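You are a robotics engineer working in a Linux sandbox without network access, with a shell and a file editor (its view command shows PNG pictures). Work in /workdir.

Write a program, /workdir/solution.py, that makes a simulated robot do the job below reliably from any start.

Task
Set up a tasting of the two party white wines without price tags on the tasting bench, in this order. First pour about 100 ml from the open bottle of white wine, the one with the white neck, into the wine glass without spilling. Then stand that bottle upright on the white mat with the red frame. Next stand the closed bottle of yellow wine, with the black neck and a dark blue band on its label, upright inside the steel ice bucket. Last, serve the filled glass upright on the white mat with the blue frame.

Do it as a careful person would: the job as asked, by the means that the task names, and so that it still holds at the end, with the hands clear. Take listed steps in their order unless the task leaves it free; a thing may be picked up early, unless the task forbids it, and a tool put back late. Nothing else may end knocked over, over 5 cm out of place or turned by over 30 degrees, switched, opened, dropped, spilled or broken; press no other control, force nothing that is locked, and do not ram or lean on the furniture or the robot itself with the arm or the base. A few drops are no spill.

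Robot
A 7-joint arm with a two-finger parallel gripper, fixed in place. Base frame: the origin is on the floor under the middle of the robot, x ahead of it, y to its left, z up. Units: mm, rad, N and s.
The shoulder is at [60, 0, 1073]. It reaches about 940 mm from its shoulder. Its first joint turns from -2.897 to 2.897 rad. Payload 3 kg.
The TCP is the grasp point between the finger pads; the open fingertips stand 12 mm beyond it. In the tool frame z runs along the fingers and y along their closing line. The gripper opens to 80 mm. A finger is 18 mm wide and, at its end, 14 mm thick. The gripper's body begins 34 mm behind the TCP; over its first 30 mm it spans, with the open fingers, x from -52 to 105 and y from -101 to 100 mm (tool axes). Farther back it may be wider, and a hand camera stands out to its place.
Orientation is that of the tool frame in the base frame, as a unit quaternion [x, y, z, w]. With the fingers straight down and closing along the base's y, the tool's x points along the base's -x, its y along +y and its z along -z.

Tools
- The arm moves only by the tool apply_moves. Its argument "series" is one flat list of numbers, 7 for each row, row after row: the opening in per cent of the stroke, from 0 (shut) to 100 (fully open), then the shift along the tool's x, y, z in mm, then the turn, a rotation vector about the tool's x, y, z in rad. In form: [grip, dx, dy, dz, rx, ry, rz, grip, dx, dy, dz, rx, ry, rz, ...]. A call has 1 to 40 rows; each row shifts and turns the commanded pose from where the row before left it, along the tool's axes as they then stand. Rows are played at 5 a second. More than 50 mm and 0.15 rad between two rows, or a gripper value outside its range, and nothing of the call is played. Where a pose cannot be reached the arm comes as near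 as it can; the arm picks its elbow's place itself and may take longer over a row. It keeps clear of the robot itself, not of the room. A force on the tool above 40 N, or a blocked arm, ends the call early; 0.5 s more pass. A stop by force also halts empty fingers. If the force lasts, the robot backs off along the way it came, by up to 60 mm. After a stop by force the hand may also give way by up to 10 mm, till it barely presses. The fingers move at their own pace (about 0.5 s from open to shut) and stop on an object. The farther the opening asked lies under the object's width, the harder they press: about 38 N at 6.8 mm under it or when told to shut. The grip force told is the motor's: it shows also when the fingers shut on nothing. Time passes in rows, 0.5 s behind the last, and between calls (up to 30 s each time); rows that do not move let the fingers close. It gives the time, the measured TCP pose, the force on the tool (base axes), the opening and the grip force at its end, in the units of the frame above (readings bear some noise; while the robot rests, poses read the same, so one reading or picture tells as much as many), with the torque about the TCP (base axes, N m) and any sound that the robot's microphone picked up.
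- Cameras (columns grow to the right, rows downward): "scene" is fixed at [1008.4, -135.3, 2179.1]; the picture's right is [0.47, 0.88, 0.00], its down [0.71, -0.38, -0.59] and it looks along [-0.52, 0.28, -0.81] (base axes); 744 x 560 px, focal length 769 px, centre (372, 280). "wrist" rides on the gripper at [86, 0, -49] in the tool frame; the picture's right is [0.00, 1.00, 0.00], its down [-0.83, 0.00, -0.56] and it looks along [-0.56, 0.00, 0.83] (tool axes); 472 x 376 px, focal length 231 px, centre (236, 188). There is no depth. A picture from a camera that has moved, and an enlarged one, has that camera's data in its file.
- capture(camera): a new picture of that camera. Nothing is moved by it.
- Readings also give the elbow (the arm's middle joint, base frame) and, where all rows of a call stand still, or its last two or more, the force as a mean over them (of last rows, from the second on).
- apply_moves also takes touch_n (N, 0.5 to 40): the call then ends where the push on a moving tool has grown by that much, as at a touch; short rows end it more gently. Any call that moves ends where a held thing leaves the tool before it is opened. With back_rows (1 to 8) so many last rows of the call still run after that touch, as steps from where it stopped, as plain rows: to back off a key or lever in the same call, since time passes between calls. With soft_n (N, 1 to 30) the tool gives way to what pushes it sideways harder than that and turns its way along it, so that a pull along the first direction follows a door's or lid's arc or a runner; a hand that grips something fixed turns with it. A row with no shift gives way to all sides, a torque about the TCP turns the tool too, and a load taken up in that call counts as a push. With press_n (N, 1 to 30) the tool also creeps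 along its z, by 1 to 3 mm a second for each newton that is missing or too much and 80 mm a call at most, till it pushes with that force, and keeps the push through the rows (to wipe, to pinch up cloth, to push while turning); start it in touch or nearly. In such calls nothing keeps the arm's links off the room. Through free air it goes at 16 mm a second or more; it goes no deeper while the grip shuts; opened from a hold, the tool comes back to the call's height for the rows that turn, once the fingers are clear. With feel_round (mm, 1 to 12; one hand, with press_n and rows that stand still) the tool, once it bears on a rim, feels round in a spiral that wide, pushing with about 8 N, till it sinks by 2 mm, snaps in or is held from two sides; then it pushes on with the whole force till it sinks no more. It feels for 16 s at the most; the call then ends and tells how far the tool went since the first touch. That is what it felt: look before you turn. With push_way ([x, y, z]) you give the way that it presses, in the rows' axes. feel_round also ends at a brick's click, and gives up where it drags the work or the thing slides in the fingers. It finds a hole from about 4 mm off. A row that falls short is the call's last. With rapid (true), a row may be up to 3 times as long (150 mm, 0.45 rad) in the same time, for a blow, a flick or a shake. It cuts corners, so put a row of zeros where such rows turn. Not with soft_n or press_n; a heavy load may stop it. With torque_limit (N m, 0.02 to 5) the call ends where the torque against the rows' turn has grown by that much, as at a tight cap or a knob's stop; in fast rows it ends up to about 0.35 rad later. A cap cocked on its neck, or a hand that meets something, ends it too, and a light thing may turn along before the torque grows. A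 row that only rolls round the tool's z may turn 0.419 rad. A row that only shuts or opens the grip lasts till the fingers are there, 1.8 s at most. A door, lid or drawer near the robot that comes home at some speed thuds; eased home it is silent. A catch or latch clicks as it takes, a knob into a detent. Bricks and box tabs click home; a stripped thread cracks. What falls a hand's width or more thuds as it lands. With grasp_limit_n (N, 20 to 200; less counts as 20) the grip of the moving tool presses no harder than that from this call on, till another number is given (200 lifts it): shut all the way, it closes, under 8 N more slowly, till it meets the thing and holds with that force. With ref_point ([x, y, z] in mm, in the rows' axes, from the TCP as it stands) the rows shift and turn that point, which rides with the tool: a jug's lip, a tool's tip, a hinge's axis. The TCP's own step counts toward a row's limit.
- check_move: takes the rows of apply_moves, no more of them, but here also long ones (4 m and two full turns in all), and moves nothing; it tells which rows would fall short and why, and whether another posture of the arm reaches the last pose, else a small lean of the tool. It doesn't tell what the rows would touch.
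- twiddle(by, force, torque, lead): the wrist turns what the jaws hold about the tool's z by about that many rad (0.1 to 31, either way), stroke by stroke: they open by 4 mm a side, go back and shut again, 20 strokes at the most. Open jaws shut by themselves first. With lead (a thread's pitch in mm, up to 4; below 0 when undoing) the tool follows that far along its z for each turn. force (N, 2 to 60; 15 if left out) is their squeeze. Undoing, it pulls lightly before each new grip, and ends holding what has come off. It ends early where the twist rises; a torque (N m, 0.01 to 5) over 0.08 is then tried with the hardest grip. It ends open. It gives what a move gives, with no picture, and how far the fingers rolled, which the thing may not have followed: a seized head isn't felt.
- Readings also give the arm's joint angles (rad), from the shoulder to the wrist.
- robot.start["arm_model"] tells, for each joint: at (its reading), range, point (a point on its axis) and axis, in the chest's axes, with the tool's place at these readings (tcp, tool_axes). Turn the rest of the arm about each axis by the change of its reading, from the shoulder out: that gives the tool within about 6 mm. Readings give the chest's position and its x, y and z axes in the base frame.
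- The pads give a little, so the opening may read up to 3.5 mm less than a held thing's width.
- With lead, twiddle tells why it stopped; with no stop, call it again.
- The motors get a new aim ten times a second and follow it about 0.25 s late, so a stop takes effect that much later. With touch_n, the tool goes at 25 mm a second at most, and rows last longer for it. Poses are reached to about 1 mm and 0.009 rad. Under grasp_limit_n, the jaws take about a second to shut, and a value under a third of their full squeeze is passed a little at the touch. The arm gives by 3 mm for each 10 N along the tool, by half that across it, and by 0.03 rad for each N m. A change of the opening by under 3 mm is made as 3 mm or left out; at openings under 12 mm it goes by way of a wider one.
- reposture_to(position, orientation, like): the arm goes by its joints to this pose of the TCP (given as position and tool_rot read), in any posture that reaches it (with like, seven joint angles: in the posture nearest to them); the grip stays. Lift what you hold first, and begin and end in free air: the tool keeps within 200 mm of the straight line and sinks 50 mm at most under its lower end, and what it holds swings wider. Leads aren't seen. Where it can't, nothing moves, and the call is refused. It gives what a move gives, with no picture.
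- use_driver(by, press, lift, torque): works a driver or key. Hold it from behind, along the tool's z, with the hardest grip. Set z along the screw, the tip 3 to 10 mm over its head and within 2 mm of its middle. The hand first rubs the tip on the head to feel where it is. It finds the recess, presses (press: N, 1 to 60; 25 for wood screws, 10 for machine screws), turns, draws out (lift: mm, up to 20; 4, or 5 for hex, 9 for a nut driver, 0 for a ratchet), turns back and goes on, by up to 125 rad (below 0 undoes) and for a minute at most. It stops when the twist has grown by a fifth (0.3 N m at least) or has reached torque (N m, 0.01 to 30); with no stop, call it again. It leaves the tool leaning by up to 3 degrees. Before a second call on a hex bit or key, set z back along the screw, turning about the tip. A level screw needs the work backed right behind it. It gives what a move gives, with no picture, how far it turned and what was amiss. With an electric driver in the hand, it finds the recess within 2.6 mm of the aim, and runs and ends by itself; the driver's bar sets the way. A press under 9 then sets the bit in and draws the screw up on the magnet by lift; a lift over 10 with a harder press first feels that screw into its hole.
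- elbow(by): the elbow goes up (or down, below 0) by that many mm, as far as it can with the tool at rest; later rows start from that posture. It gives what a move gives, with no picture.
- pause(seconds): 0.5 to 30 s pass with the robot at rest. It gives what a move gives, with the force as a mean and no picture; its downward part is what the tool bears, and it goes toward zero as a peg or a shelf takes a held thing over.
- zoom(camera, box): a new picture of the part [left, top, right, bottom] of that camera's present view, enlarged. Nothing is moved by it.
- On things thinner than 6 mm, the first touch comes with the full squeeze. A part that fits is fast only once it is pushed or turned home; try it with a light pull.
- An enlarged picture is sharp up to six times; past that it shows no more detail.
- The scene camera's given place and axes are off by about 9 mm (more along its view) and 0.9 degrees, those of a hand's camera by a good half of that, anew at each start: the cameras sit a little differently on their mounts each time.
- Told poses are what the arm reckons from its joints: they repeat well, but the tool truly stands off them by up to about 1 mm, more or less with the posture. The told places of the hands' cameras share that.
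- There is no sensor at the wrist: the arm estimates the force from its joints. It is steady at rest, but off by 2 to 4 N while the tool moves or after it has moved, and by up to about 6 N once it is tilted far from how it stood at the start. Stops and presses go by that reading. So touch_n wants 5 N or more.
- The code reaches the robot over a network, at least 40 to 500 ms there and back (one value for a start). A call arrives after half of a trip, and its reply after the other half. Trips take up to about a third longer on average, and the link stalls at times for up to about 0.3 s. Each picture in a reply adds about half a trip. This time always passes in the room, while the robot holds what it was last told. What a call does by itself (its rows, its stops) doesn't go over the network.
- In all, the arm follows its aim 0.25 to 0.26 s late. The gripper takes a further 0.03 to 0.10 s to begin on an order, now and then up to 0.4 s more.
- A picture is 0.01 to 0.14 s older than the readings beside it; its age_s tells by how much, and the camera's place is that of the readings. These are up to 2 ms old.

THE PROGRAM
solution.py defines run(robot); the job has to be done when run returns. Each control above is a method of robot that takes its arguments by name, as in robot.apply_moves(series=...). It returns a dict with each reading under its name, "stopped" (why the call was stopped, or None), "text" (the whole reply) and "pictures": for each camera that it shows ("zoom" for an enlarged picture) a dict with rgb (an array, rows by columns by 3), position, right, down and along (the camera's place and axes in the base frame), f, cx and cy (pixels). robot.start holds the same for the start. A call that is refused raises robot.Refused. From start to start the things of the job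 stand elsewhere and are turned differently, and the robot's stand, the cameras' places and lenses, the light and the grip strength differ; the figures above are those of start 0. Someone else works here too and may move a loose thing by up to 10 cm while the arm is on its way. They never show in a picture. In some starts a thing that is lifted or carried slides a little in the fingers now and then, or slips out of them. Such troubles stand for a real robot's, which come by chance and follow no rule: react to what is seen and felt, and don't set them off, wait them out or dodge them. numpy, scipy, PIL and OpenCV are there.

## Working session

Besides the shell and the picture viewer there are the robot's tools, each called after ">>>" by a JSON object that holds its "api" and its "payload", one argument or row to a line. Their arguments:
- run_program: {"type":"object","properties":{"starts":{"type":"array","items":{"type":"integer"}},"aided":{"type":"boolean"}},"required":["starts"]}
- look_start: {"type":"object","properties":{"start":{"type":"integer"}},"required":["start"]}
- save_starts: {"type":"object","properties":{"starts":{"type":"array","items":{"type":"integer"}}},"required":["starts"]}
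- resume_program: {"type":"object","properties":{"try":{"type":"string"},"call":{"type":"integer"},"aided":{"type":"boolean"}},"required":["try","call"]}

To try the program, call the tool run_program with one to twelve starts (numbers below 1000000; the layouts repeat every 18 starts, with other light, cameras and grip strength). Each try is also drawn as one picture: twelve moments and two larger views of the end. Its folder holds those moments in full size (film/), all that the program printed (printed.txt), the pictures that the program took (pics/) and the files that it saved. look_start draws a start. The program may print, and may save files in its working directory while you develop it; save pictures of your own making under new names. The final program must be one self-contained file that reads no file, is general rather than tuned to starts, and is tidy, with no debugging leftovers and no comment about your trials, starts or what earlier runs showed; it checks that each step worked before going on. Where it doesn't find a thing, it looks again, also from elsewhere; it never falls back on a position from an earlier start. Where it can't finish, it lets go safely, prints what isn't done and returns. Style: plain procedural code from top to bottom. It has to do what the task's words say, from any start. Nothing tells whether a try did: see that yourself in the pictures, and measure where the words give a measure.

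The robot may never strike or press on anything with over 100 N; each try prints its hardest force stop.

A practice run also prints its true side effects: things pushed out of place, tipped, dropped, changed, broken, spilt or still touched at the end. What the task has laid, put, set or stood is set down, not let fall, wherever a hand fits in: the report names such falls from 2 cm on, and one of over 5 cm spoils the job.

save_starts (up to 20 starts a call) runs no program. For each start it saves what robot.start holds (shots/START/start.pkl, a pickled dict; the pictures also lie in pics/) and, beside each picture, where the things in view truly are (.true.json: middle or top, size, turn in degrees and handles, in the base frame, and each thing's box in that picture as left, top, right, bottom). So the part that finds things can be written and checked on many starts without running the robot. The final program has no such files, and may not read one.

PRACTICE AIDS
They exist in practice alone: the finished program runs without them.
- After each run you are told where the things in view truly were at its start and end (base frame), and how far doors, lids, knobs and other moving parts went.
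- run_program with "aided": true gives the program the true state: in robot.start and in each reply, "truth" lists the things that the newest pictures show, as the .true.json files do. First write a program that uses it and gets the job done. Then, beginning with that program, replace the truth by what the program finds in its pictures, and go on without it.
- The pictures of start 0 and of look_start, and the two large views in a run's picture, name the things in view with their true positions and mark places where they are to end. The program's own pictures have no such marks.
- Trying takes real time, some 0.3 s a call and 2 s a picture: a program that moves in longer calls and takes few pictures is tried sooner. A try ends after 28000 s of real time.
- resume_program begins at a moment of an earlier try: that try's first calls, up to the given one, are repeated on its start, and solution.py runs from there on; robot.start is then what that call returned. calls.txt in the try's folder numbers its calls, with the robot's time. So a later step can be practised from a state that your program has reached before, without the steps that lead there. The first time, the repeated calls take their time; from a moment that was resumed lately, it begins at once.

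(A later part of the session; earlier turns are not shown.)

```bash
cd /workdir && ls -la . src dev runs && cat src/1_head.py src/2_arm.py
```

```text
.:
total 44
drwxr-xr-x  8 agent agent 4096 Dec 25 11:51 .
drwxr-xr-x 22 root  root  4096 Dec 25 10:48 ..
drwxr-xr-x  2 agent agent 4096 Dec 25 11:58 dev
drwxr-xr-x  2 agent agent 4096 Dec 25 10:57 pics
drwxr-xr-x 26 agent agent 4096 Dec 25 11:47 runs
drwxr-xr-x 20 agent agent 4096 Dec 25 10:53 shots
-rw-r--r--  1 agent agent 6115 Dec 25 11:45 solution.py
drwxr-xr-x  2 agent agent 4096 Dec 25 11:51 src
drwxr-xr-x  3 agent agent 4096 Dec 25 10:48 start0

dev:
total 152
drwxr-xr-x 2 agent agent 4096 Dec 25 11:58 .
drwxr-xr-x 8 agent agent 4096 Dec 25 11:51 ..
-rw-r--r-- 1 agent agent 5450 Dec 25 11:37 base.py
-rw-r--r-- 1 agent agent 3319 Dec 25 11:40 c1.py
-rw-r--r-- 1 agent agent 1535 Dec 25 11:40 c2.py
-rw-r--r-- 1 agent agent  459 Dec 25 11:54 cal18.pkl
-rw-r--r-- 1 agent agent  459 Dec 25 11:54 cal19.pkl
-rw-r--r-- 1 agent agent  459 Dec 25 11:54 cal20.pkl
-rw-r--r-- 1 agent agent  459 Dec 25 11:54 cal21.pkl
-rw-r--r-- 1 agent agent  459 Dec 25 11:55 cal22.pkl
-rw-r--r-- 1 agent agent  459 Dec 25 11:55 cal23.pkl
-rw-r--r-- 1 agent agent  459 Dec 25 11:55 cal24.pkl
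-rw-r--r-- 1 agent agent  459 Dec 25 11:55 cal25.pkl
-rw-r--r-- 1 agent agent  459 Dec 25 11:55 cal26.pkl
-rw-r--r-- 1 agent agent  459 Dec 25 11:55 cal27.pkl
-rw-r--r-- 1 agent agent  459 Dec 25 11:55 cal28.pkl
-rw-r--r-- 1 agent agent  459 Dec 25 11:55 cal29.pkl
-rw-r--r-- 1 agent agent  459 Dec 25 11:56 cal30.pkl
-rw-r--r-- 1 agent agent  459 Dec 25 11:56 cal31.pkl
-rw-r--r-- 1 agent agent  459 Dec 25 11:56 cal32.pkl
-rw-r--r-- 1 agent agent  459 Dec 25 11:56 cal33.pkl
-rw-r--r-- 1 agent agent  459 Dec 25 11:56 cal34.pkl
-rw-r--r-- 1 agent agent  459 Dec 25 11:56 cal35.pkl
-rw-r--r-- 1 agent agent 1098 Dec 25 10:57 g1.py
-rw-r--r-- 1 agent agent  883 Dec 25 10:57 k1.py
-rw-r--r-- 1 agent agent 1240 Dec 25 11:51 layouts.py
-rw-r--r-- 1 agent agent  515 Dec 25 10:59 mont.py
-rw-r--r-- 1 agent agent 1406 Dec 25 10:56 p1.py
-rw-r--r-- 1 agent agent  987 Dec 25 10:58 p2.py
-rw-r--r-- 1 agent agent  987 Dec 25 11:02 p3.py
-rw-r--r-- 1 agent agent  833 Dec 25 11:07 p4.py
-rw-r--r-- 1 agent agent 1275 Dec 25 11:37 p5.py
-rw-r--r-- 1 agent agent  665 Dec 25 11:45 p6.py
-rw-r--r-- 1 agent agent 1686 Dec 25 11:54 t1.py
-rw-r--r-- 1 agent agent  724 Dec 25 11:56 t2.py
-rw-r--r-- 1 agent agent 1885 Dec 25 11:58 t3.py
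-rw-r--r-- 1 agent agent  288 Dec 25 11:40 x007.npy

runs:
total 104
drwxr-xr-x 26 agent agent 4096 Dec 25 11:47 .
drwxr-xr-x  8 agent agent 4096 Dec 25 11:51 ..
drwxr-xr-x  4 agent agent 4096 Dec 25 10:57 002_start0
drwxr-xr-x  4 agent agent 4096 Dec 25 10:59 003_start0
drwxr-xr-x  4 agent agent 4096 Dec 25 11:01 004_start0
drwxr-xr-x  4 agent agent 4096 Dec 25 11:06 005_start0
drwxr-xr-x  4 agent agent 4096 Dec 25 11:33 006_start0
drwxr-xr-x  4 agent agent 4096 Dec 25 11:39 007_start0
drwxr-xr-x  4 agent agent 4096 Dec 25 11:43 008_start18
drwxr-xr-x  4 agent agent 4096 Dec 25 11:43 008_start19
drwxr-xr-x  4 agent agent 4096 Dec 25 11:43 008_start20
drwxr-xr-x  4 agent agent 4096 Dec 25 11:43 008_start21
drwxr-xr-x  4 agent agent 4096 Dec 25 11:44 008_start22
drwxr-xr-x  4 agent agent 4096 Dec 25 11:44 008_start23
drwxr-xr-x  4 agent agent 4096 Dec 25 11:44 008_start24
drwxr-xr-x  4 agent agent 4096 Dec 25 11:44 008_start25
drwxr-xr-x  4 agent agent 4096 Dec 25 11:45 008_start26
drwxr-xr-x  4 agent agent 4096 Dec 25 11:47 009_start27
drwxr-xr-x  4 agent agent 4096 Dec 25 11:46 009_start28
drwxr-xr-x  4 agent agent 4096 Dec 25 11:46 009_start29
drwxr-xr-x  4 agent agent 4096 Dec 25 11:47 009_start30
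drwxr-xr-x  4 agent agent 4096 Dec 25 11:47 009_start31
drwxr-xr-x  4 agent agent 4096 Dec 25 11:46 009_start32
drwxr-xr-x  4 agent agent 4096 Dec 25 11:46 009_start33
drwxr-xr-x  4 agent agent 4096 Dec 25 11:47 009_start34
drwxr-xr-x  4 agent agent 4096 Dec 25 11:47 009_start35

src:
total 32
drwxr-xr-x 2 agent agent  4096 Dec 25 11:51 .
drwxr-xr-x 8 agent agent  4096 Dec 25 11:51 ..
-rw-r--r-- 1 agent agent  2184 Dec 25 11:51 1_head.py
-rw-r--r-- 1 agent agent  5331 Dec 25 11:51 2_arm.py
-rw-r--r-- 1 agent agent 11386 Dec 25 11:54 3_vision.py
"""Wine tasting: pour 100 ml, then set the two bottles and the glass in their places.

Lengths are in mm, angles in rad, volumes in ml. Heights of shapes count from their foot.
"""
from types import SimpleNamespace

import cv2
import numpy as np
from scipy.ndimage import gaussian_filter1d
from scipy.optimize import least_squares
from scipy.spatial.transform import Rotation

UP = np.array([0.0, 0.0, 1.0])
BENCH_GUESS = 930.0             # first guess of the bench's height; the survey measures it
MAT_FRAME = 39.05               # from a mat's middle to the middle of its printed frame
MAT_TOP = 1.5
MATS = ("red mat", "blue mat")

# profile: (height, radius) of the outline. rings: (height, radius, half angle of the visible arc).
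# solids: (radius, top) of cylinders that enclose the thing.
SHAPES = {
    "open bottle": dict(
        profile=[(6, 37.3), (186, 37.3), (200, 34.5), (210, 27.5), (218, 20.0), (226, 16.0),
                 (238, 14.8), (275, 15.0), (277, 12.6), (293, 12.6)],
        levels=[*range(12, 190, 16), 196, 205, 214, 232, 243, 250, 257, 264, 271, 283, 289],
        rings=[(2, 36.0, 1.2), (239, 15.0, 1.2), (276, 15.0, 1.2)],
        solids=[(37.5, 205), (28, 222), (16, 294)]),
    "closed bottle": dict(
        profile=[(6, 37.3), (184, 37.3), (200, 33.0), (210, 26.0), (220, 17.5), (228, 15.0),
                 (238, 14.6), (296, 14.8)],
        levels=[*range(12, 190, 16), 196, 205, 214, 232, *range(242, 295, 7)],
        rings=[(2, 36.0, 1.2), (238, 14.6, 1.2)],
        solids=[(37.5, 205), (28, 222), (16, 297)]),
    "glass": dict(
        profile=[(15, 3.8), (82, 3.8), (90, 10.0), (100, 20.5), (110, 30.0), (120, 36.0), (130, 39.3),
                 (140, 40.3), (150, 40.0), (160, 38.8), (170, 37.2), (185, 34.5), (205, 31.0)],
        levels=[25, 40, 55, 70, *range(106, 200, 8)],
        rings=[(204.5, 30.5, np.pi), (1, 36.5, np.pi)],
        solids=[(41, 206)]),
    "bucket": dict(
        profile=[(6, 74.0), (175, 88.0), (190, 88.0)],
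        levels=[*range(15, 170, 20)],
        rings=[(187, 93.0, np.pi), (2, 72.0, 1.2)],
        solids=[(99, 192)]),
}


class Trouble(Exception):
    """A step can't be done or didn't work."""


# ---------------------------------------------------------------- the arm's model

# Balls (x, y, z, radius) that enclose the hand and the wrist, in the tool frame.
HAND_BALLS = np.array(
    [(0, y, -55, 23) for y in np.linspace(-81, 81, 7)]
    + [(0, y, -80, 33) for y in np.linspace(-74, 74, 5)]
    + [(0, 100, -95, 20), (0, 70, -125, 25), (10, -75, -130, 35), (-33, 0, -52, 20), (55, 0, -78, 16),
       (90, 0, -62, 22), (0, 0, -120, 47), (0, 0, -160, 47), (0, 0, -200, 51), (0, 0, -235, 51)], float)
# Balls (back along the forearm, out along the wrist's axis, radius), from the wrist's middle.
FOREARM_BALLS = np.array(
    [(0, -15, 52), (0, 30, 54), (0, 78, 54), (60, 80, 48), (125, 72, 46), (190, 45, 58), (255, 0, 62),
     (320, 0, 62), (384, 0, 62)], float)
MAST = (-133.0, 165.0, 32.0)    # x, y and radius of the camera mast on the robot's stand


def turn(vector):
    return Rotation.from_rotvec(vector).as_matrix()


def heading(angle):
    """Level unit vector(s) with this azimuth."""
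    return np.stack([np.cos(angle), np.sin(angle), np.zeros_like(angle)], -1)


def attitude(azimuth, pitch=0.0, roll=0.0):
    """Tool axes: fingers along the azimuth and pitched down, the camera on top, then rolled."""
    z = heading(azimuth) * np.cos(pitch) - UP * np.sin(pitch)
    x = heading(azimuth) * np.sin(pitch) + UP * np.cos(pitch)
    return np.column_stack([x, np.cross(z, x), z]) @ turn([0, 0, roll])


def arm_model(start):
    model, chest = start["arm_model"], np.array(start["chest position"], float)
    axes = np.array(model["axis"], float)
    axes /= np.linalg.norm(axes, axis=1, keepdims=True)
    return SimpleNamespace(
        at=np.array(model["at"]), range=np.array(model["range"]), points=np.array(model["point"]) + chest,
        axes=axes, skews=np.array([np.cross(np.eye(3), a) for a in axes]), tcp=np.array(model["tcp"]) + chest,
        tool=Rotation.from_matrix(np.array(model["tool_axes"]).T).as_matrix())


def forward(arm, q):
    """For rows of joint angles: the TCP, the tool's axes, and each joint's point and axis."""
    rot, shift = np.tile(np.eye(3), (len(q), 1, 1)), np.zeros((len(q), 3))
    points, axes = [], []
    for i, skew in enumerate(arm.skews):
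        points.append(rot @ arm.points[i] + shift)
        axes.append(rot @ arm.axes[i])
        angle = (q[:, i] - arm.at[i])[:, None, None]
        rot = rot @ (np.eye(3) + np.sin(angle) * skew + (1 - np.cos(angle)) * (skew @ skew))
        shift = points[-1] - rot @ arm.points[i]
    return rot @ arm.tcp + shift, rot @ arm.tool, np.stack(points, 1), np.stack(axes, 1)


def solve(arm, q, place, rot, rounds, relax=0.0):
    """Joint angles near q for the tool pose(s), and how far each still misses.

    With relax, the spare freedom draws the joints away from their limits.
    """
    middle, half = arm.range.mean(1), np.ptp(arm.range, axis=1) / 2
    for k in range(rounds + 1):
        tcp, tool, points, axes = forward(arm, q)
        twist = Rotation.from_matrix(rot @ tool.transpose(0, 2, 1)).as_rotvec()
        miss = np.hstack([(place - tcp) / 300, twist])
        if k == rounds:
            return q, np.linalg.norm(miss, axis=1)
        jac = np.concatenate([np.cross(axes, tcp[:, None] - points) / 300, axes], 2)
        inverse = jac @ np.linalg.inv(jac.transpose(0, 2, 1) @ jac + 1e-3 * np.eye(6))
        pull = -(relax if k < rounds - 3 else 0.0) * ((q - middle) / half) ** 3
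        step = pull + (inverse @ (miss[..., None] - jac.transpose(0, 2, 1) @ pull[..., None]))[..., 0]
        step *= np.minimum(1, 0.4 / (np.abs(step).max(1, keepdims=True) + 1e-9))
        q = np.clip(q + step, arm.range[:, 0], arm.range[:, 1])


def shape_balls(name):
    """Heights and radii of balls on a thing's axis that fill its outline."""
    heights, radii = np.array(SHAPES[name]["profile"]).T
    if name == "bucket":
        return np.array([70.0, 100.0, 130.0]), np.array([78.0, 88.0, 90.0])
    if name == "glass":
        return np.array([5.0, 60.0, 135.0, 175.0]), np.array([37.0, 8.0, 41.0, 38.0])
    at = np.array([20, 45, 70, 95, 120, 145, 165, 183, 222, 240, 260, 280], float)
    return at, np.interp(at, heights, radii)


def robot_balls(arm, q, width, load=None):
    """Balls round the robot for rows of joint angles: middles, radii and the part that each is of."""
    tcp, tool, points, axes = forward(arm, q)
    fingers = [(0, side * (width / 2 + out), z, 12) for side in (-1, 1) for out, z in ((8, 1), (14, -20))]
    riding, parts = np.vstack([HAND_BALLS, fingers]), ["hand"] * (len(HAND_BALLS) + 4)
    if load is not None:
        heights, radii = shape_balls(load.name)
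        riding = np.vstack([riding, np.column_stack([load.foot + heights[:, None] * load.axis, radii])])
        parts += ["load"] * len(radii)
    forearm = (points[:, 4:5] - FOREARM_BALLS[:, :1] * axes[:, 4:5] + FOREARM_BALLS[:, 1:2] * axes[:, 5:6])
    upper = points[:, 1:2] + np.array([[0], [0.3], [0.6], [0.85]]) * (points[:, 2:3] - points[:, 1:2])
    elbow = points[:, 3:4] + np.array([[-50], [50]]) * axes[:, 3:4]
    middles = np.concatenate([tcp[:, None] + riding[:, :3] @ tool.transpose(0, 2, 1), forearm, upper, elbow], 1)
    radii = np.concatenate([riding[:, 3], FOREARM_BALLS[:, 2], [85, 70, 65, 65, 70, 70]])
    return middles, radii, np.array(parts + ["arm"] * (len(radii) - len(parts)))
```

```bash
cd /workdir && cat src/3_vision.py && cat dev/base.py && cat dev/t1.py dev/t2.py && cat dev/layouts.py
```

```text
# ---------------------------------------------------------------- pictures

def make_view(job, picture, camera):
    """A picture with its camera's data and the robot's own bulk at that time."""
    middles, radii, _ = robot_balls(job.arm, joints(job)[None], job.reading["width"], job.load)
    return SimpleNamespace(
        camera=camera, rgb=np.asarray(picture["rgb"], np.float32), origin=np.array(picture["position"], float),
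        axes=np.column_stack([picture["right"], picture["down"], picture["along"]]), f=picture["f"],
        centre=np.array([picture["cx"], picture["cy"]]) - 0.5, balls=np.column_stack([middles[0], radii]))


def frame(job, view):
    """The camera's place and axes, corrected for how it sits on its mount."""
    fix = job.fix[view.camera]
    return view.origin + view.axes @ fix[:3], view.axes @ turn(fix[3:])


def project(job, view, points):
    """Pixels and depths of points."""
    origin, axes = frame(job, view)
    local = (points - origin.astype(points.dtype)) @ axes.astype(points.dtype)
    depth = np.maximum(local[..., 2], 1.0)
    return local[..., :2] * (view.f / depth)[..., None] + view.centre.astype(points.dtype), depth


def rays(job, view, pixels):
    """The camera's place and, for each pixel, the step along its ray per unit of depth."""
    origin, axes = frame(job, view)
    flat = (pixels - view.centre) / view.f
    return origin, np.concatenate([flat, np.ones_like(flat[..., :1])], -1) @ axes.T


def sample(image, pixels):
    """An image's values at an (n, m, 2) array of pixels; zero outside it."""
    return cv2.remap(image, np.ascontiguousarray(pixels, np.float32), None, cv2.INTER_LINEAR)


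def free_depth(job, view, but):
    """For each pixel, the depth of the robot or of a solid thing other than the one named."""
    balls = [view.balls]
    for name, foot in job.at.items():
        if name not in (but, "glass", *MATS):
            heights, radii = shape_balls(name)
            balls.append(np.column_stack([foot + heights[:, None] * UP, radii]))
    balls = np.vstack(balls)
    rows, columns = view.rgb.shape[:2]
    pixels = np.stack(np.meshgrid(np.arange(1.5, columns, 4), np.arange(1.5, rows, 4)), -1)
    origin, steps = rays(job, view, pixels)
    length = np.linalg.norm(steps, axis=-1, keepdims=True)
    offsets = balls[:, :3] - origin
    outside = (offsets ** 2).sum(1) - (balls[:, 3] + 2) ** 2
    along = steps / length @ offsets.T
    depth = np.where((along > 0) & (outside > 0) & (along ** 2 > outside), along / length, 1e4).min(-1)
    depth = cv2.resize(depth.astype(np.float32), (columns, rows), interpolation=cv2.INTER_NEAREST)
    depth[:2] = depth[-2:] = depth[:, :2] = depth[:, -2:] = 0
    return depth


# ---------------------------------------------------------------- mats and calibration

def frame_colour(rgb, name):
    """How strongly each pixel has the colour of this mat's frame."""
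    red, green, blue = np.moveaxis(np.log(rgb + 12), -1, 0)
    return red - green if name == "red mat" else blue - red


def find_mat(job, views, name, middle, span):
    """The best match for a mat within span of middle: its score, foot and yaw."""
    ticks = np.arange(-span - 50, span + 51, 2, dtype=np.float32)
    x, y = np.meshgrid(middle[0] + ticks, middle[1] + ticks)
    plane = np.stack([x, y, np.full_like(x, job.bench + MAT_TOP)], -1).astype(np.float32)
    ridges, seen = np.zeros(x.shape, np.float32), np.zeros(x.shape, np.float32)
    for view in views:
        pixels, depth = project(job, view, plane)
        rgb = sample(view.rgb, pixels)
        visible = sample(free_depth(job, view, name), pixels) > depth
        tint = cv2.morphologyEx(frame_colour(rgb, name), cv2.MORPH_TOPHAT, np.ones((7, 7)))
        dark = cv2.morphologyEx(np.log(rgb[..., 1] + 12), cv2.MORPH_BLACKHAT, np.ones((7, 7)))
        ridges += np.clip(np.minimum(tint, dark) / 0.25 - 0.2, 0, 1) * visible
        seen += visible
    u, v = np.meshgrid(np.arange(-60, 61, 2), np.arange(-60, 61, 2))
    best = (0.0, np.append(middle[:2], job.bench), 0.0)
    for yaw in np.radians(np.arange(0, 90, 5)):
        reach = np.maximum(abs(u * np.cos(yaw) + v * np.sin(yaw)), abs(v * np.cos(yaw) - u * np.sin(yaw)))
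        band = (abs(reach - MAT_FRAME) < 2).astype(np.float32)
        beside = (abs(abs(reach - MAT_FRAME) - 7.5) < 1.5).astype(np.float32)
        band, beside = band / band.sum(), beside / beside.sum()
        score = cv2.filter2D(ridges, -1, band - beside) / np.maximum(cv2.filter2D(seen, -1, band), 0.5)
        score = score[25:-25, 25:-25]
        i, j = np.unravel_index(score.argmax(), score.shape)
        if score[i, j] > best[0]:
            best = (float(score[i, j]), np.array([x[0, j + 25], y[i + 25, 0], job.bench], float), yaw)
    return best


def frame_pixels(job, view, name, foot, yaw):
    """Pixels on the middle line of a mat's frame, and the azimuth of the side that each is on."""
    sides = np.repeat(yaw + np.arange(4) * np.pi / 2, 9)
    along = np.tile(np.linspace(-26, 26, 9), 4)[:, None]
    across = MAT_FRAME + np.arange(-10, 10.01, 0.2)
    points = foot + MAT_TOP * UP + along * heading(sides + np.pi / 2)
    pixels, depth = project(job, view, points[:, None] + across[:, None] * heading(sides)[:, None])
    visible = (sample(free_depth(job, view, name), pixels) > depth).all(1)
    shade = gaussian_filter1d(np.log(sample(view.rgb, pixels)[..., 1] + 12), 3, axis=1)
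    dip = gaussian_filter1d(np.minimum(shade[:, :-44], shade[:, 44:]) - shade[:, 22:-22], 2, axis=1)
    good = visible & (dip.max(1) > 0.25)
    return pixels[np.arange(len(sides)), dip.argmax(1) + 22][good], sides[good]


def calibrate(job, sightings):
    """Fit both cameras' mounting errors, the bench's height and the mats to (view, mat, foot, yaw) sightings."""
    marks = [(view, MATS.index(name), *frame_pixels(job, view, name, foot, yaw)) for view, name, foot, yaw in sightings]
    first = [next((*foot[:2], yaw) for _, seen, foot, yaw in sightings if seen == name) for name in MATS]

    def misfit(values):
        job.fix = {"wrist": values[:6], "scene": values[6:12]}
        errors = [values[:12] / np.repeat([4, 0.008, 10, 0.016], 3) * 0.3, [(values[12] - BENCH_GUESS) * 0.3]]
        for view, k, pixels, sides in marks:
            x, y, yaw = values[13 + 3 * k:16 + 3 * k]
            origin, steps = rays(job, view, pixels)
            points = origin + steps * ((values[12] + MAT_TOP - origin[2]) / steps[:, 2:])
            outward = heading(yaw + np.round((sides - yaw) / (np.pi / 2)) * np.pi / 2)
            errors.append((((points - [x, y, 0]) * outward).sum(1) - MAT_FRAME) / 3)
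        return np.concatenate(errors)

    values = np.concatenate([np.zeros(12), [job.bench], *first])
    for loss, scale in (("soft_l1", 1.0), ("cauchy", 0.3)):
        values = least_squares(misfit, values, loss=loss, f_scale=scale, x_scale="jac").x
    error = 3 * np.median(abs(misfit(values)[13:]))
    job.bench = values[12]
    for k, name in enumerate(MATS):
        job.at[name] = np.array([*values[13 + 3 * k:15 + 3 * k], job.bench])
    return error


# ---------------------------------------------------------------- round things

def outline(name, feet, eye):
    """Points on the outlines of things standing at feet, as seen from eye, and normals across them."""
    shape = SHAPES[name]
    heights, radii = np.array(shape["profile"]).T
    z = np.tile(shape["levels"], 2).astype(float)
    r = np.interp(z, heights, radii)
    slope = (np.interp(z + 1, heights, radii) - np.interp(z - 1, heights, radii)) / 2
    to_eye = eye - feet
    facing = np.arctan2(to_eye[:, 1], to_eye[:, 0])[:, None]
    cosine = (r + slope * (to_eye[:, 2:] - z)) / np.hypot(to_eye[:, :1], to_eye[:, 1:2])
    outward = heading(facing + np.repeat([-1, 1], len(z) // 2) * np.arccos(np.clip(cosine, -1, 1)))
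    points = [feet[:, None] + outward * r[:, None] + z[:, None] * UP]
    normals = [(outward - slope[:, None] * UP) * (abs(cosine) < 1)[..., None]]
    for height, radius, arc in shape["rings"]:
        count = int(arc * np.sqrt(radius) * 1.4)
        angles = facing + (np.arange(count) + 0.5 - count / 2) * 2 * arc / count
        points.append(feet[:, None] + heading(angles) * radius + height * UP)
        normals.append(np.cross(heading(angles + np.pi / 2), points[-1] - eye))
    return np.concatenate(points, 1), np.concatenate(normals, 1)


def edge_field(view, blur):
    """Strength and doubled direction of the edges round each pixel, saturating at clear edges."""
    image = cv2.GaussianBlur(np.log(view.rgb + 15), (0, 0), max(0.6, 0.35 * blur))
    gx, gy = cv2.Sobel(image, -1, 1, 0) / 8, cv2.Sobel(image, -1, 0, 1) / 8
    tensor = np.stack([(gx * gx - gy * gy).sum(-1), (2 * gx * gy).sum(-1), (gx * gx + gy * gy).sum(-1)], -1)
    tensor = cv2.GaussianBlur(tensor, (0, 0), blur)
    return tensor[..., :2] / (tensor[..., 2:] + (0.08 / max(blur, 1.0)) ** 2)


def colour_cues(name, rgb):
    """(heights on the axis, map of the pixels that suit the thing there) for a bottle's colours."""
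    red, green, blue = np.moveaxis(cv2.GaussianBlur(rgb, (0, 0), 1.0), -1, 0)
    bright, dull = np.maximum(np.maximum(red, green), blue), np.minimum(np.minimum(red, green), blue)
    if name == "open bottle":
        return [((30, 60, 90, 120, 150, 180, 200), (green > 0.8 * red) & (blue < 0.55 * green) & (green > 20)),
                ((246, 254, 262), (dull > 0.6 * bright) & (bright > 60))]
    if name == "closed bottle":
        return [((30, 60, 90, 120, 150, 180), (green < 0.85 * red) & (blue < 0.5 * green) & (red > 35)),
                ((245, 255, 265, 275), (bright < 75) & (bright - dull < 25))]
    return []


def match(job, views, name, feet, tolerance):
    """How well the views show the thing at each of the feet, and how many whole views' worth that rests on."""
    total, seen = np.zeros(len(feet)), np.zeros(len(feet))
    for view in views:
        origin, axes = frame(job, view)
        distance = np.linalg.norm(feet.mean(0) + 150 * UP - origin)
        field = edge_field(view, max(0.8, tolerance * view.f / distance))
        free, cues = free_depth(job, view, name), colour_cues(name, view.rgb)
        for first in range(0, len(feet), 4000):
            part = slice(first, first + 4000)
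            points, normals = outline(name, feet[part], origin)
            pixels, depth = project(job, view, points)
            nx, ny = normals @ axes[:, 0], normals @ axes[:, 1]
            visible = (sample(free, pixels) > depth) & (nx * nx + ny * ny > 1e-9)
            edges = sample(field, pixels)
            fit = (edges[..., 0] * (nx * nx - ny * ny) + edges[..., 1] * 2 * nx * ny) / (nx * nx + ny * ny + 1e-9)
            score = (fit * visible).mean(1)
            for heights, suits in cues:
                pixels, depth = project(job, view, feet[part, None] + np.array(heights)[:, None] * UP)
                hits = (sample(suits.astype(np.float32), pixels) - 0.6) * (sample(free, pixels) > depth)
                score += 0.25 * hits.mean(1)
            total[part] += score
            seen[part] += visible.mean(1)
    return total, seen


def grid(middle, span, step):
    """Level grid of places within span of middle."""
    ticks = np.arange(-span, span + step / 2, step)
    offsets = np.stack(np.meshgrid(ticks, ticks, [0.0]), -1).reshape(-1, 3)
    return middle + offsets[np.linalg.norm(offsets, axis=1) <= span]

import numpy as np, pickle, time, cv2
from scipy.spatial.transform import Rotation as Rot
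np.set_printoptions(precision=3, suppress=True, linewidth=160)

def pose_of(r):
    return np.array(r['position'],float), Rot.from_quat(r['tool_rot']).as_matrix()

def rows_to(p0,R0,p1,R1,grip,step=40,turn=0.12,nmin=1):
    rv=Rot.from_matrix(R0.T@R1).as_rotvec()
    n=int(max(nmin,np.ceil(np.linalg.norm(p1-p0)/step),np.ceil(np.linalg.norm(rv)/turn)))
    rows=[];R=R0
    for i in range(n):
        rows.append([grip,*(R.T@(p1-p0)/n),*(rv/n)])
        R=R@Rot.from_rotvec(rv/n).as_matrix()
    return rows

def side_R(az,pitch=0.0,roll=0.0):
    z=np.array([np.cos(az)*np.cos(pitch),np.sin(az)*np.cos(pitch),-np.sin(pitch)])
    x=np.array([np.cos(az)*np.sin(pitch),np.sin(az)*np.sin(pitch),np.cos(pitch)])
    return np.column_stack([x,np.cross(z,x),z])@Rot.from_rotvec([0,0,roll]).as_matrix()

class Kin:
    def __init__(s,start):
        m=start['arm_model']; c=np.array(start['chest position'],float)
        s.at=np.array(m['at']); s.rng=np.array(m['range']); s.P=np.array(m['point'])+c
        s.A=np.array(m['axis']); s.A/=np.linalg.norm(s.A,axis=1)[:,None]
        s.tcp=np.array(m['tcp'])+c; s.R0=Rot.from_matrix(np.array(m['tool_axes']).T).as_matrix()
    def fk(s,q):
        q=np.atleast_2d(q); n=len(q)
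        R=np.tile(np.eye(3),(n,1,1)); t=np.zeros((n,3)); P=[];A=[]
        for i in range(7):
            P.append(R@s.P[i]+t); A.append(R@s.A[i])
            R=R@Rot.from_rotvec((q[:,i]-s.at[i])[:,None]*s.A[i]).as_matrix()
            t=P[-1]-R@s.P[i]
        return R@s.tcp+t, R@s.R0, np.stack(P,1), np.stack(A,1)
    def ik(s,q,p,Rg,it=60,margin=0.05):
        q=np.atleast_2d(q).copy()
        for k in range(it):
            t,R,P,A=s.fk(q)
            e=np.hstack([(p-t)/300,Rot.from_matrix(Rg@R.transpose(0,2,1)).as_rotvec()])
            J=np.concatenate([np.cross(A,t[:,None]-P)/300,A],2).transpose(0,2,1)
            dq=(J.transpose(0,2,1)@np.linalg.solve(J@J.transpose(0,2,1)+1e-3*np.eye(6),e[...,None]))[...,0]
            dq*=np.minimum(1,0.4/(np.abs(dq).max(1,keepdims=True)+1e-9))
            q=np.clip(q+dq,s.rng[:,0]+margin,s.rng[:,1]-margin)
        return q,np.linalg.norm(e,axis=1)

def proj(pic,X):
    d=np.asarray(X)-pic['position']; z=d@pic['along']
    return np.stack([pic['cx']+pic['f']*(d@pic['right'])/z,pic['cy']+pic['f']*(d@pic['down'])/z],-1)

class Bot:
    def __init__(s,robot,grip=100):
        s.robot=robot; s.r=robot.start; s.p,s.R=pose_of(s.r); s.grip=grip; s.log=[]
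        s.scene=None
    def rec(s,tag,r,show=True):
        s.r=r; s.log.append((tag,s.p.copy(),s.R.copy(),r))
        if show:
            p,R=pose_of(r)
            extra=[l for l in r['text'].split('\n') if not l.startswith(('time_s','position','tool_rot','wrist_force','ft_t','width','grip_f','joint','elbow','chest','mean f'))]
            print(tag,'t',r['time_s'],'dp',(p-s.p).round(1),'dr',Rot.from_matrix(R@s.R.T).as_rotvec().round(3),'F',r.get('mean force',r['wrist_force']),'T',r['ft_torque'],'w',r['width'],r['grip_force'],'q',r['joint angles'],r['stopped'] or '',extra or '')
        return r
    def go(s,p=None,R=None,tag='go',step=40,turn=0.12,nmin=1,still=0,show=True,**kw):
        p=s.p if p is None else np.array(p,float); R=s.R if R is None else R
        rows=rows_to(s.p,s.R,p,R,s.grip,step,turn,nmin)+[[s.grip,0,0,0,0,0,0]]*still
        for i in range(0,len(rows),40):
            r=s.robot.apply_moves(series=[float(v) for row in rows[i:i+40] for v in row],**kw)
        s.p,s.R=p,R
        return s.rec(tag,r,show)
    def play(s,poses,tag='play',show=True,**kw):
        rows=[]
        for p,R in poses:
            rows+=rows_to(s.p,s.R,p,R,s.grip,50,0.15); s.p,s.R=p,R
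        for i in range(0,len(rows),40):
            r=s.robot.apply_moves(series=[float(v) for row in rows[i:i+40] for v in row],**kw)
        return s.rec(tag,r,show)
    def rep(s,p,R,q):
        r=s.robot.reposture_to(position=[float(v) for v in p],orientation=Rot.from_matrix(R).as_quat().tolist(),like=[float(v) for v in q])
        s.p,s.R=np.array(p,float),R
        return s.rec('rep',r)
    def pause(s,t,tag='pause',show=True):
        return s.rec(tag,s.robot.pause(seconds=t),show)
    def cap(s,cam):
        r=s.robot.capture(camera=cam); s.log.append(('cap',s.p.copy(),s.R.copy(),r))
        if cam=='scene': s.scene=r['pictures'][cam]
        return r['pictures'][cam]
    def zs(s,X,half):
        if s.scene is None: s.cap('scene')
        pic=s.scene; u,v=proj(pic,X); h=half*pic['f']/((X-pic['position'])@pic['along'])
        h=min(h,279); u=np.clip(u,h,744-h); v=np.clip(v,h,560-h)
        r=s.robot.zoom(camera='scene',box=[int(u-h),int(v-h),int(u+h),int(v+h)]); s.log.append(('zoom',s.p.copy(),s.R.copy(),r))
        return r['pictures']['zoom']
    def save(s): pickle.dump(s.log,open('log.pkl','wb'))

def best_q(K,p,R,n=150,seed=0):
    rng=np.random.default_rng(seed)
    Q,e=K.ik(rng.uniform(K.rng[:,0],K.rng[:,1],(n,7)),p,R,it=50,margin=0.1)
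    Q=Q[e<2e-3]; P=K.fk(Q)[2]
    m=np.minimum(Q-K.rng[:,0],K.rng[:,1]-Q).min(1)-5*(P[:,3,2]<1200)-5*(Q[:,1]<-0.6)
    return Q[np.argmax(m)]
def zoom_w(b,pic,X,half):
    u,v=proj(pic,X); h=half*pic['f']/((X-pic['position'])@pic['along'])
    h=min(h,187); u=np.clip(u,h,472-h); v=np.clip(v,h,376-h)
    r=b.robot.zoom(camera='wrist',box=[int(u-h),int(v-h),int(u+h),int(v+h)]); b.log.append(('zoomw',b.p.copy(),b.R.copy(),r))
    return r['pictures']['zoom']
import sys,glob,pickle,time
for f in ('1_head','2_arm','3_vision'): exec(open(f'src/{f}.py').read())
exec(open('dev/layouts.py').read())
np.set_printoptions(precision=1,suppress=True,linewidth=170)
def joints(job): return np.array(job.reading['joint angles'])
def load(st):
    log=pickle.load(open(glob.glob(f'runs/00[89]_start{st}/log.pkl')[0],'rb')); s=log[0][3]
    job=SimpleNamespace(arm=arm_model(s),reading=s,load=None,at={},bench=BENCH_GUESS,fix={'wrist':np.zeros(6),'scene':np.zeros(6)})
    V=[make_view(job,s['pictures'][c],c) for c in ('wrist','scene')]; Z=[]
    for t,p,R,r in log[1:]:
        if 'joint angles' in r: job.reading=r
        for c,pic in r['pictures'].items():
            (Z if c=='zoom' else V).append(make_view(job,pic,'wrist' if pic['rgb'].shape[0]==376 else 'scene'))
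    return job,V,Z
def cal(job,V,Z,L,zoom=False):
    S=[];out=[]
    for n in MATS:
        for v in V:
            sc,foot,yaw=find_mat(job,[v],n,np.array([450.,300]),600); e=np.linalg.norm(foot[:2]-L[n]); out.append(f'{sc:.2f}'+('' if e<35 else '!'))
            if sc>0.4 and e<35: S.append((v,n,foot,yaw))
        if zoom:
          for v in Z:
            sc,foot,yaw=find_mat(job,[v],n,np.array(L[n],float),40)
            if sc>0.4: S.append((v,n,foot,yaw))
    return calibrate(job,S),out
if __name__=='__main__':
  for st in range(18,36):
    job,V,Z=load(st); L=LAY[st%18]; t=time.time()
    e,out=cal(job,V[:5],Z,L,True)
    print(st,' '.join(out),'e %.2f'%e,'z %.1f'%job.bench,job.fix['wrist']*np.repeat([1,1000],3),[(job.at[n][:2]-L[n]).round(1).tolist() for n in MATS],'%.1fs'%(time.time()-t))
    pickle.dump((job.fix,job.bench,job.at),open(f'dev/cal{st}.pkl','wb'))
exec(open('dev/t1.py').read().split("if __name__")[0])
for st in range(18,36):
    job,V,Z=load(st); L=LAY[st%18]; t=time.time(); V=V[:5]
    job.fix,job.bench,job.at=pickle.load(open(f'dev/cal{st}.pkl','rb'))
    G=grid((job.at['red mat']+job.at['blue mat'])/2,700,5); d=np.hypot(G[:,0]-60,G[:,1]); G=G[(d>280)&(d<900)]
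    out=[]
    for n in ('bucket','open bottle','closed bottle','glass'):
        tot,seen=match(job,V,n,G,2.0); sc=tot/(seen+1)
        e=np.linalg.norm(G[:,:2]-L[n],axis=1); i=np.argmax(sc*(e<12))
        out.append(f'{n[:3]} {sc[i]:.2f}/{sc[e>30].max():.2f} s{seen[i]:.1f} {(G[i,:2]-L[n]).round().astype(int)}')
        job.at[n]=G[i]
    print(st,' | '.join(out),'%.0fs'%(time.time()-t),flush=True)
NAMES=['open bottle','glass','red mat','closed bottle','bucket','blue mat']
LAY=[dict(zip(NAMES,v)) for v in [
((187,559),(385,479),(295,374),(576,80),(646,308),(426,245)),
((84,521),(329,356),(327,602),(617,62),(615,334),(467,448)),
((132,622),(277,600),(350,735),(451,191),(525,386),(287,335)),
((134,476),(257,339),(241,535),(566,-1),(641,222),(374,435)),
((142,448),(398,375),(193,547),(399,173),(568,243),(219,354)),
((227,592),(383,553),(403,711),(538,197),(648,393),(443,443)),
((180,520),(334,404),(257,689),(500,228),(649,395),(414,470)),
((73,573),(425,435),(214,643),(397,167),(532,330),(315,390)),
((47,518),(143,595),(274,682),(308,233),(501,362),(199,375)),
((216,532),(329,459),(409,659),(495,197),(659,334),(305,327)),
((192,542),(410,556),(273,648),(602,141),(639,397),(391,401)),
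((604,240),(508,131),(705,310),(496,-295),(751,-209),(560,-49)),
((124,539),(223,440),(254,682),(507,103),(588,378),(293,349)),
((81,571),(426,493),(352,636),(607,91),(573,319),(378,280)),
((115,593),(188,482),(296,716),(563,194),(610,426),(401,486)),
((154,560),(252,477),(308,607),(442,179),(630,390),(320,336)),
((112,608),(246,512),(250,720),(494,242),(602,403),(356,296)),
((176,715),(147,533),(299,670),(339,218),(491,372),(215,393))]]
```

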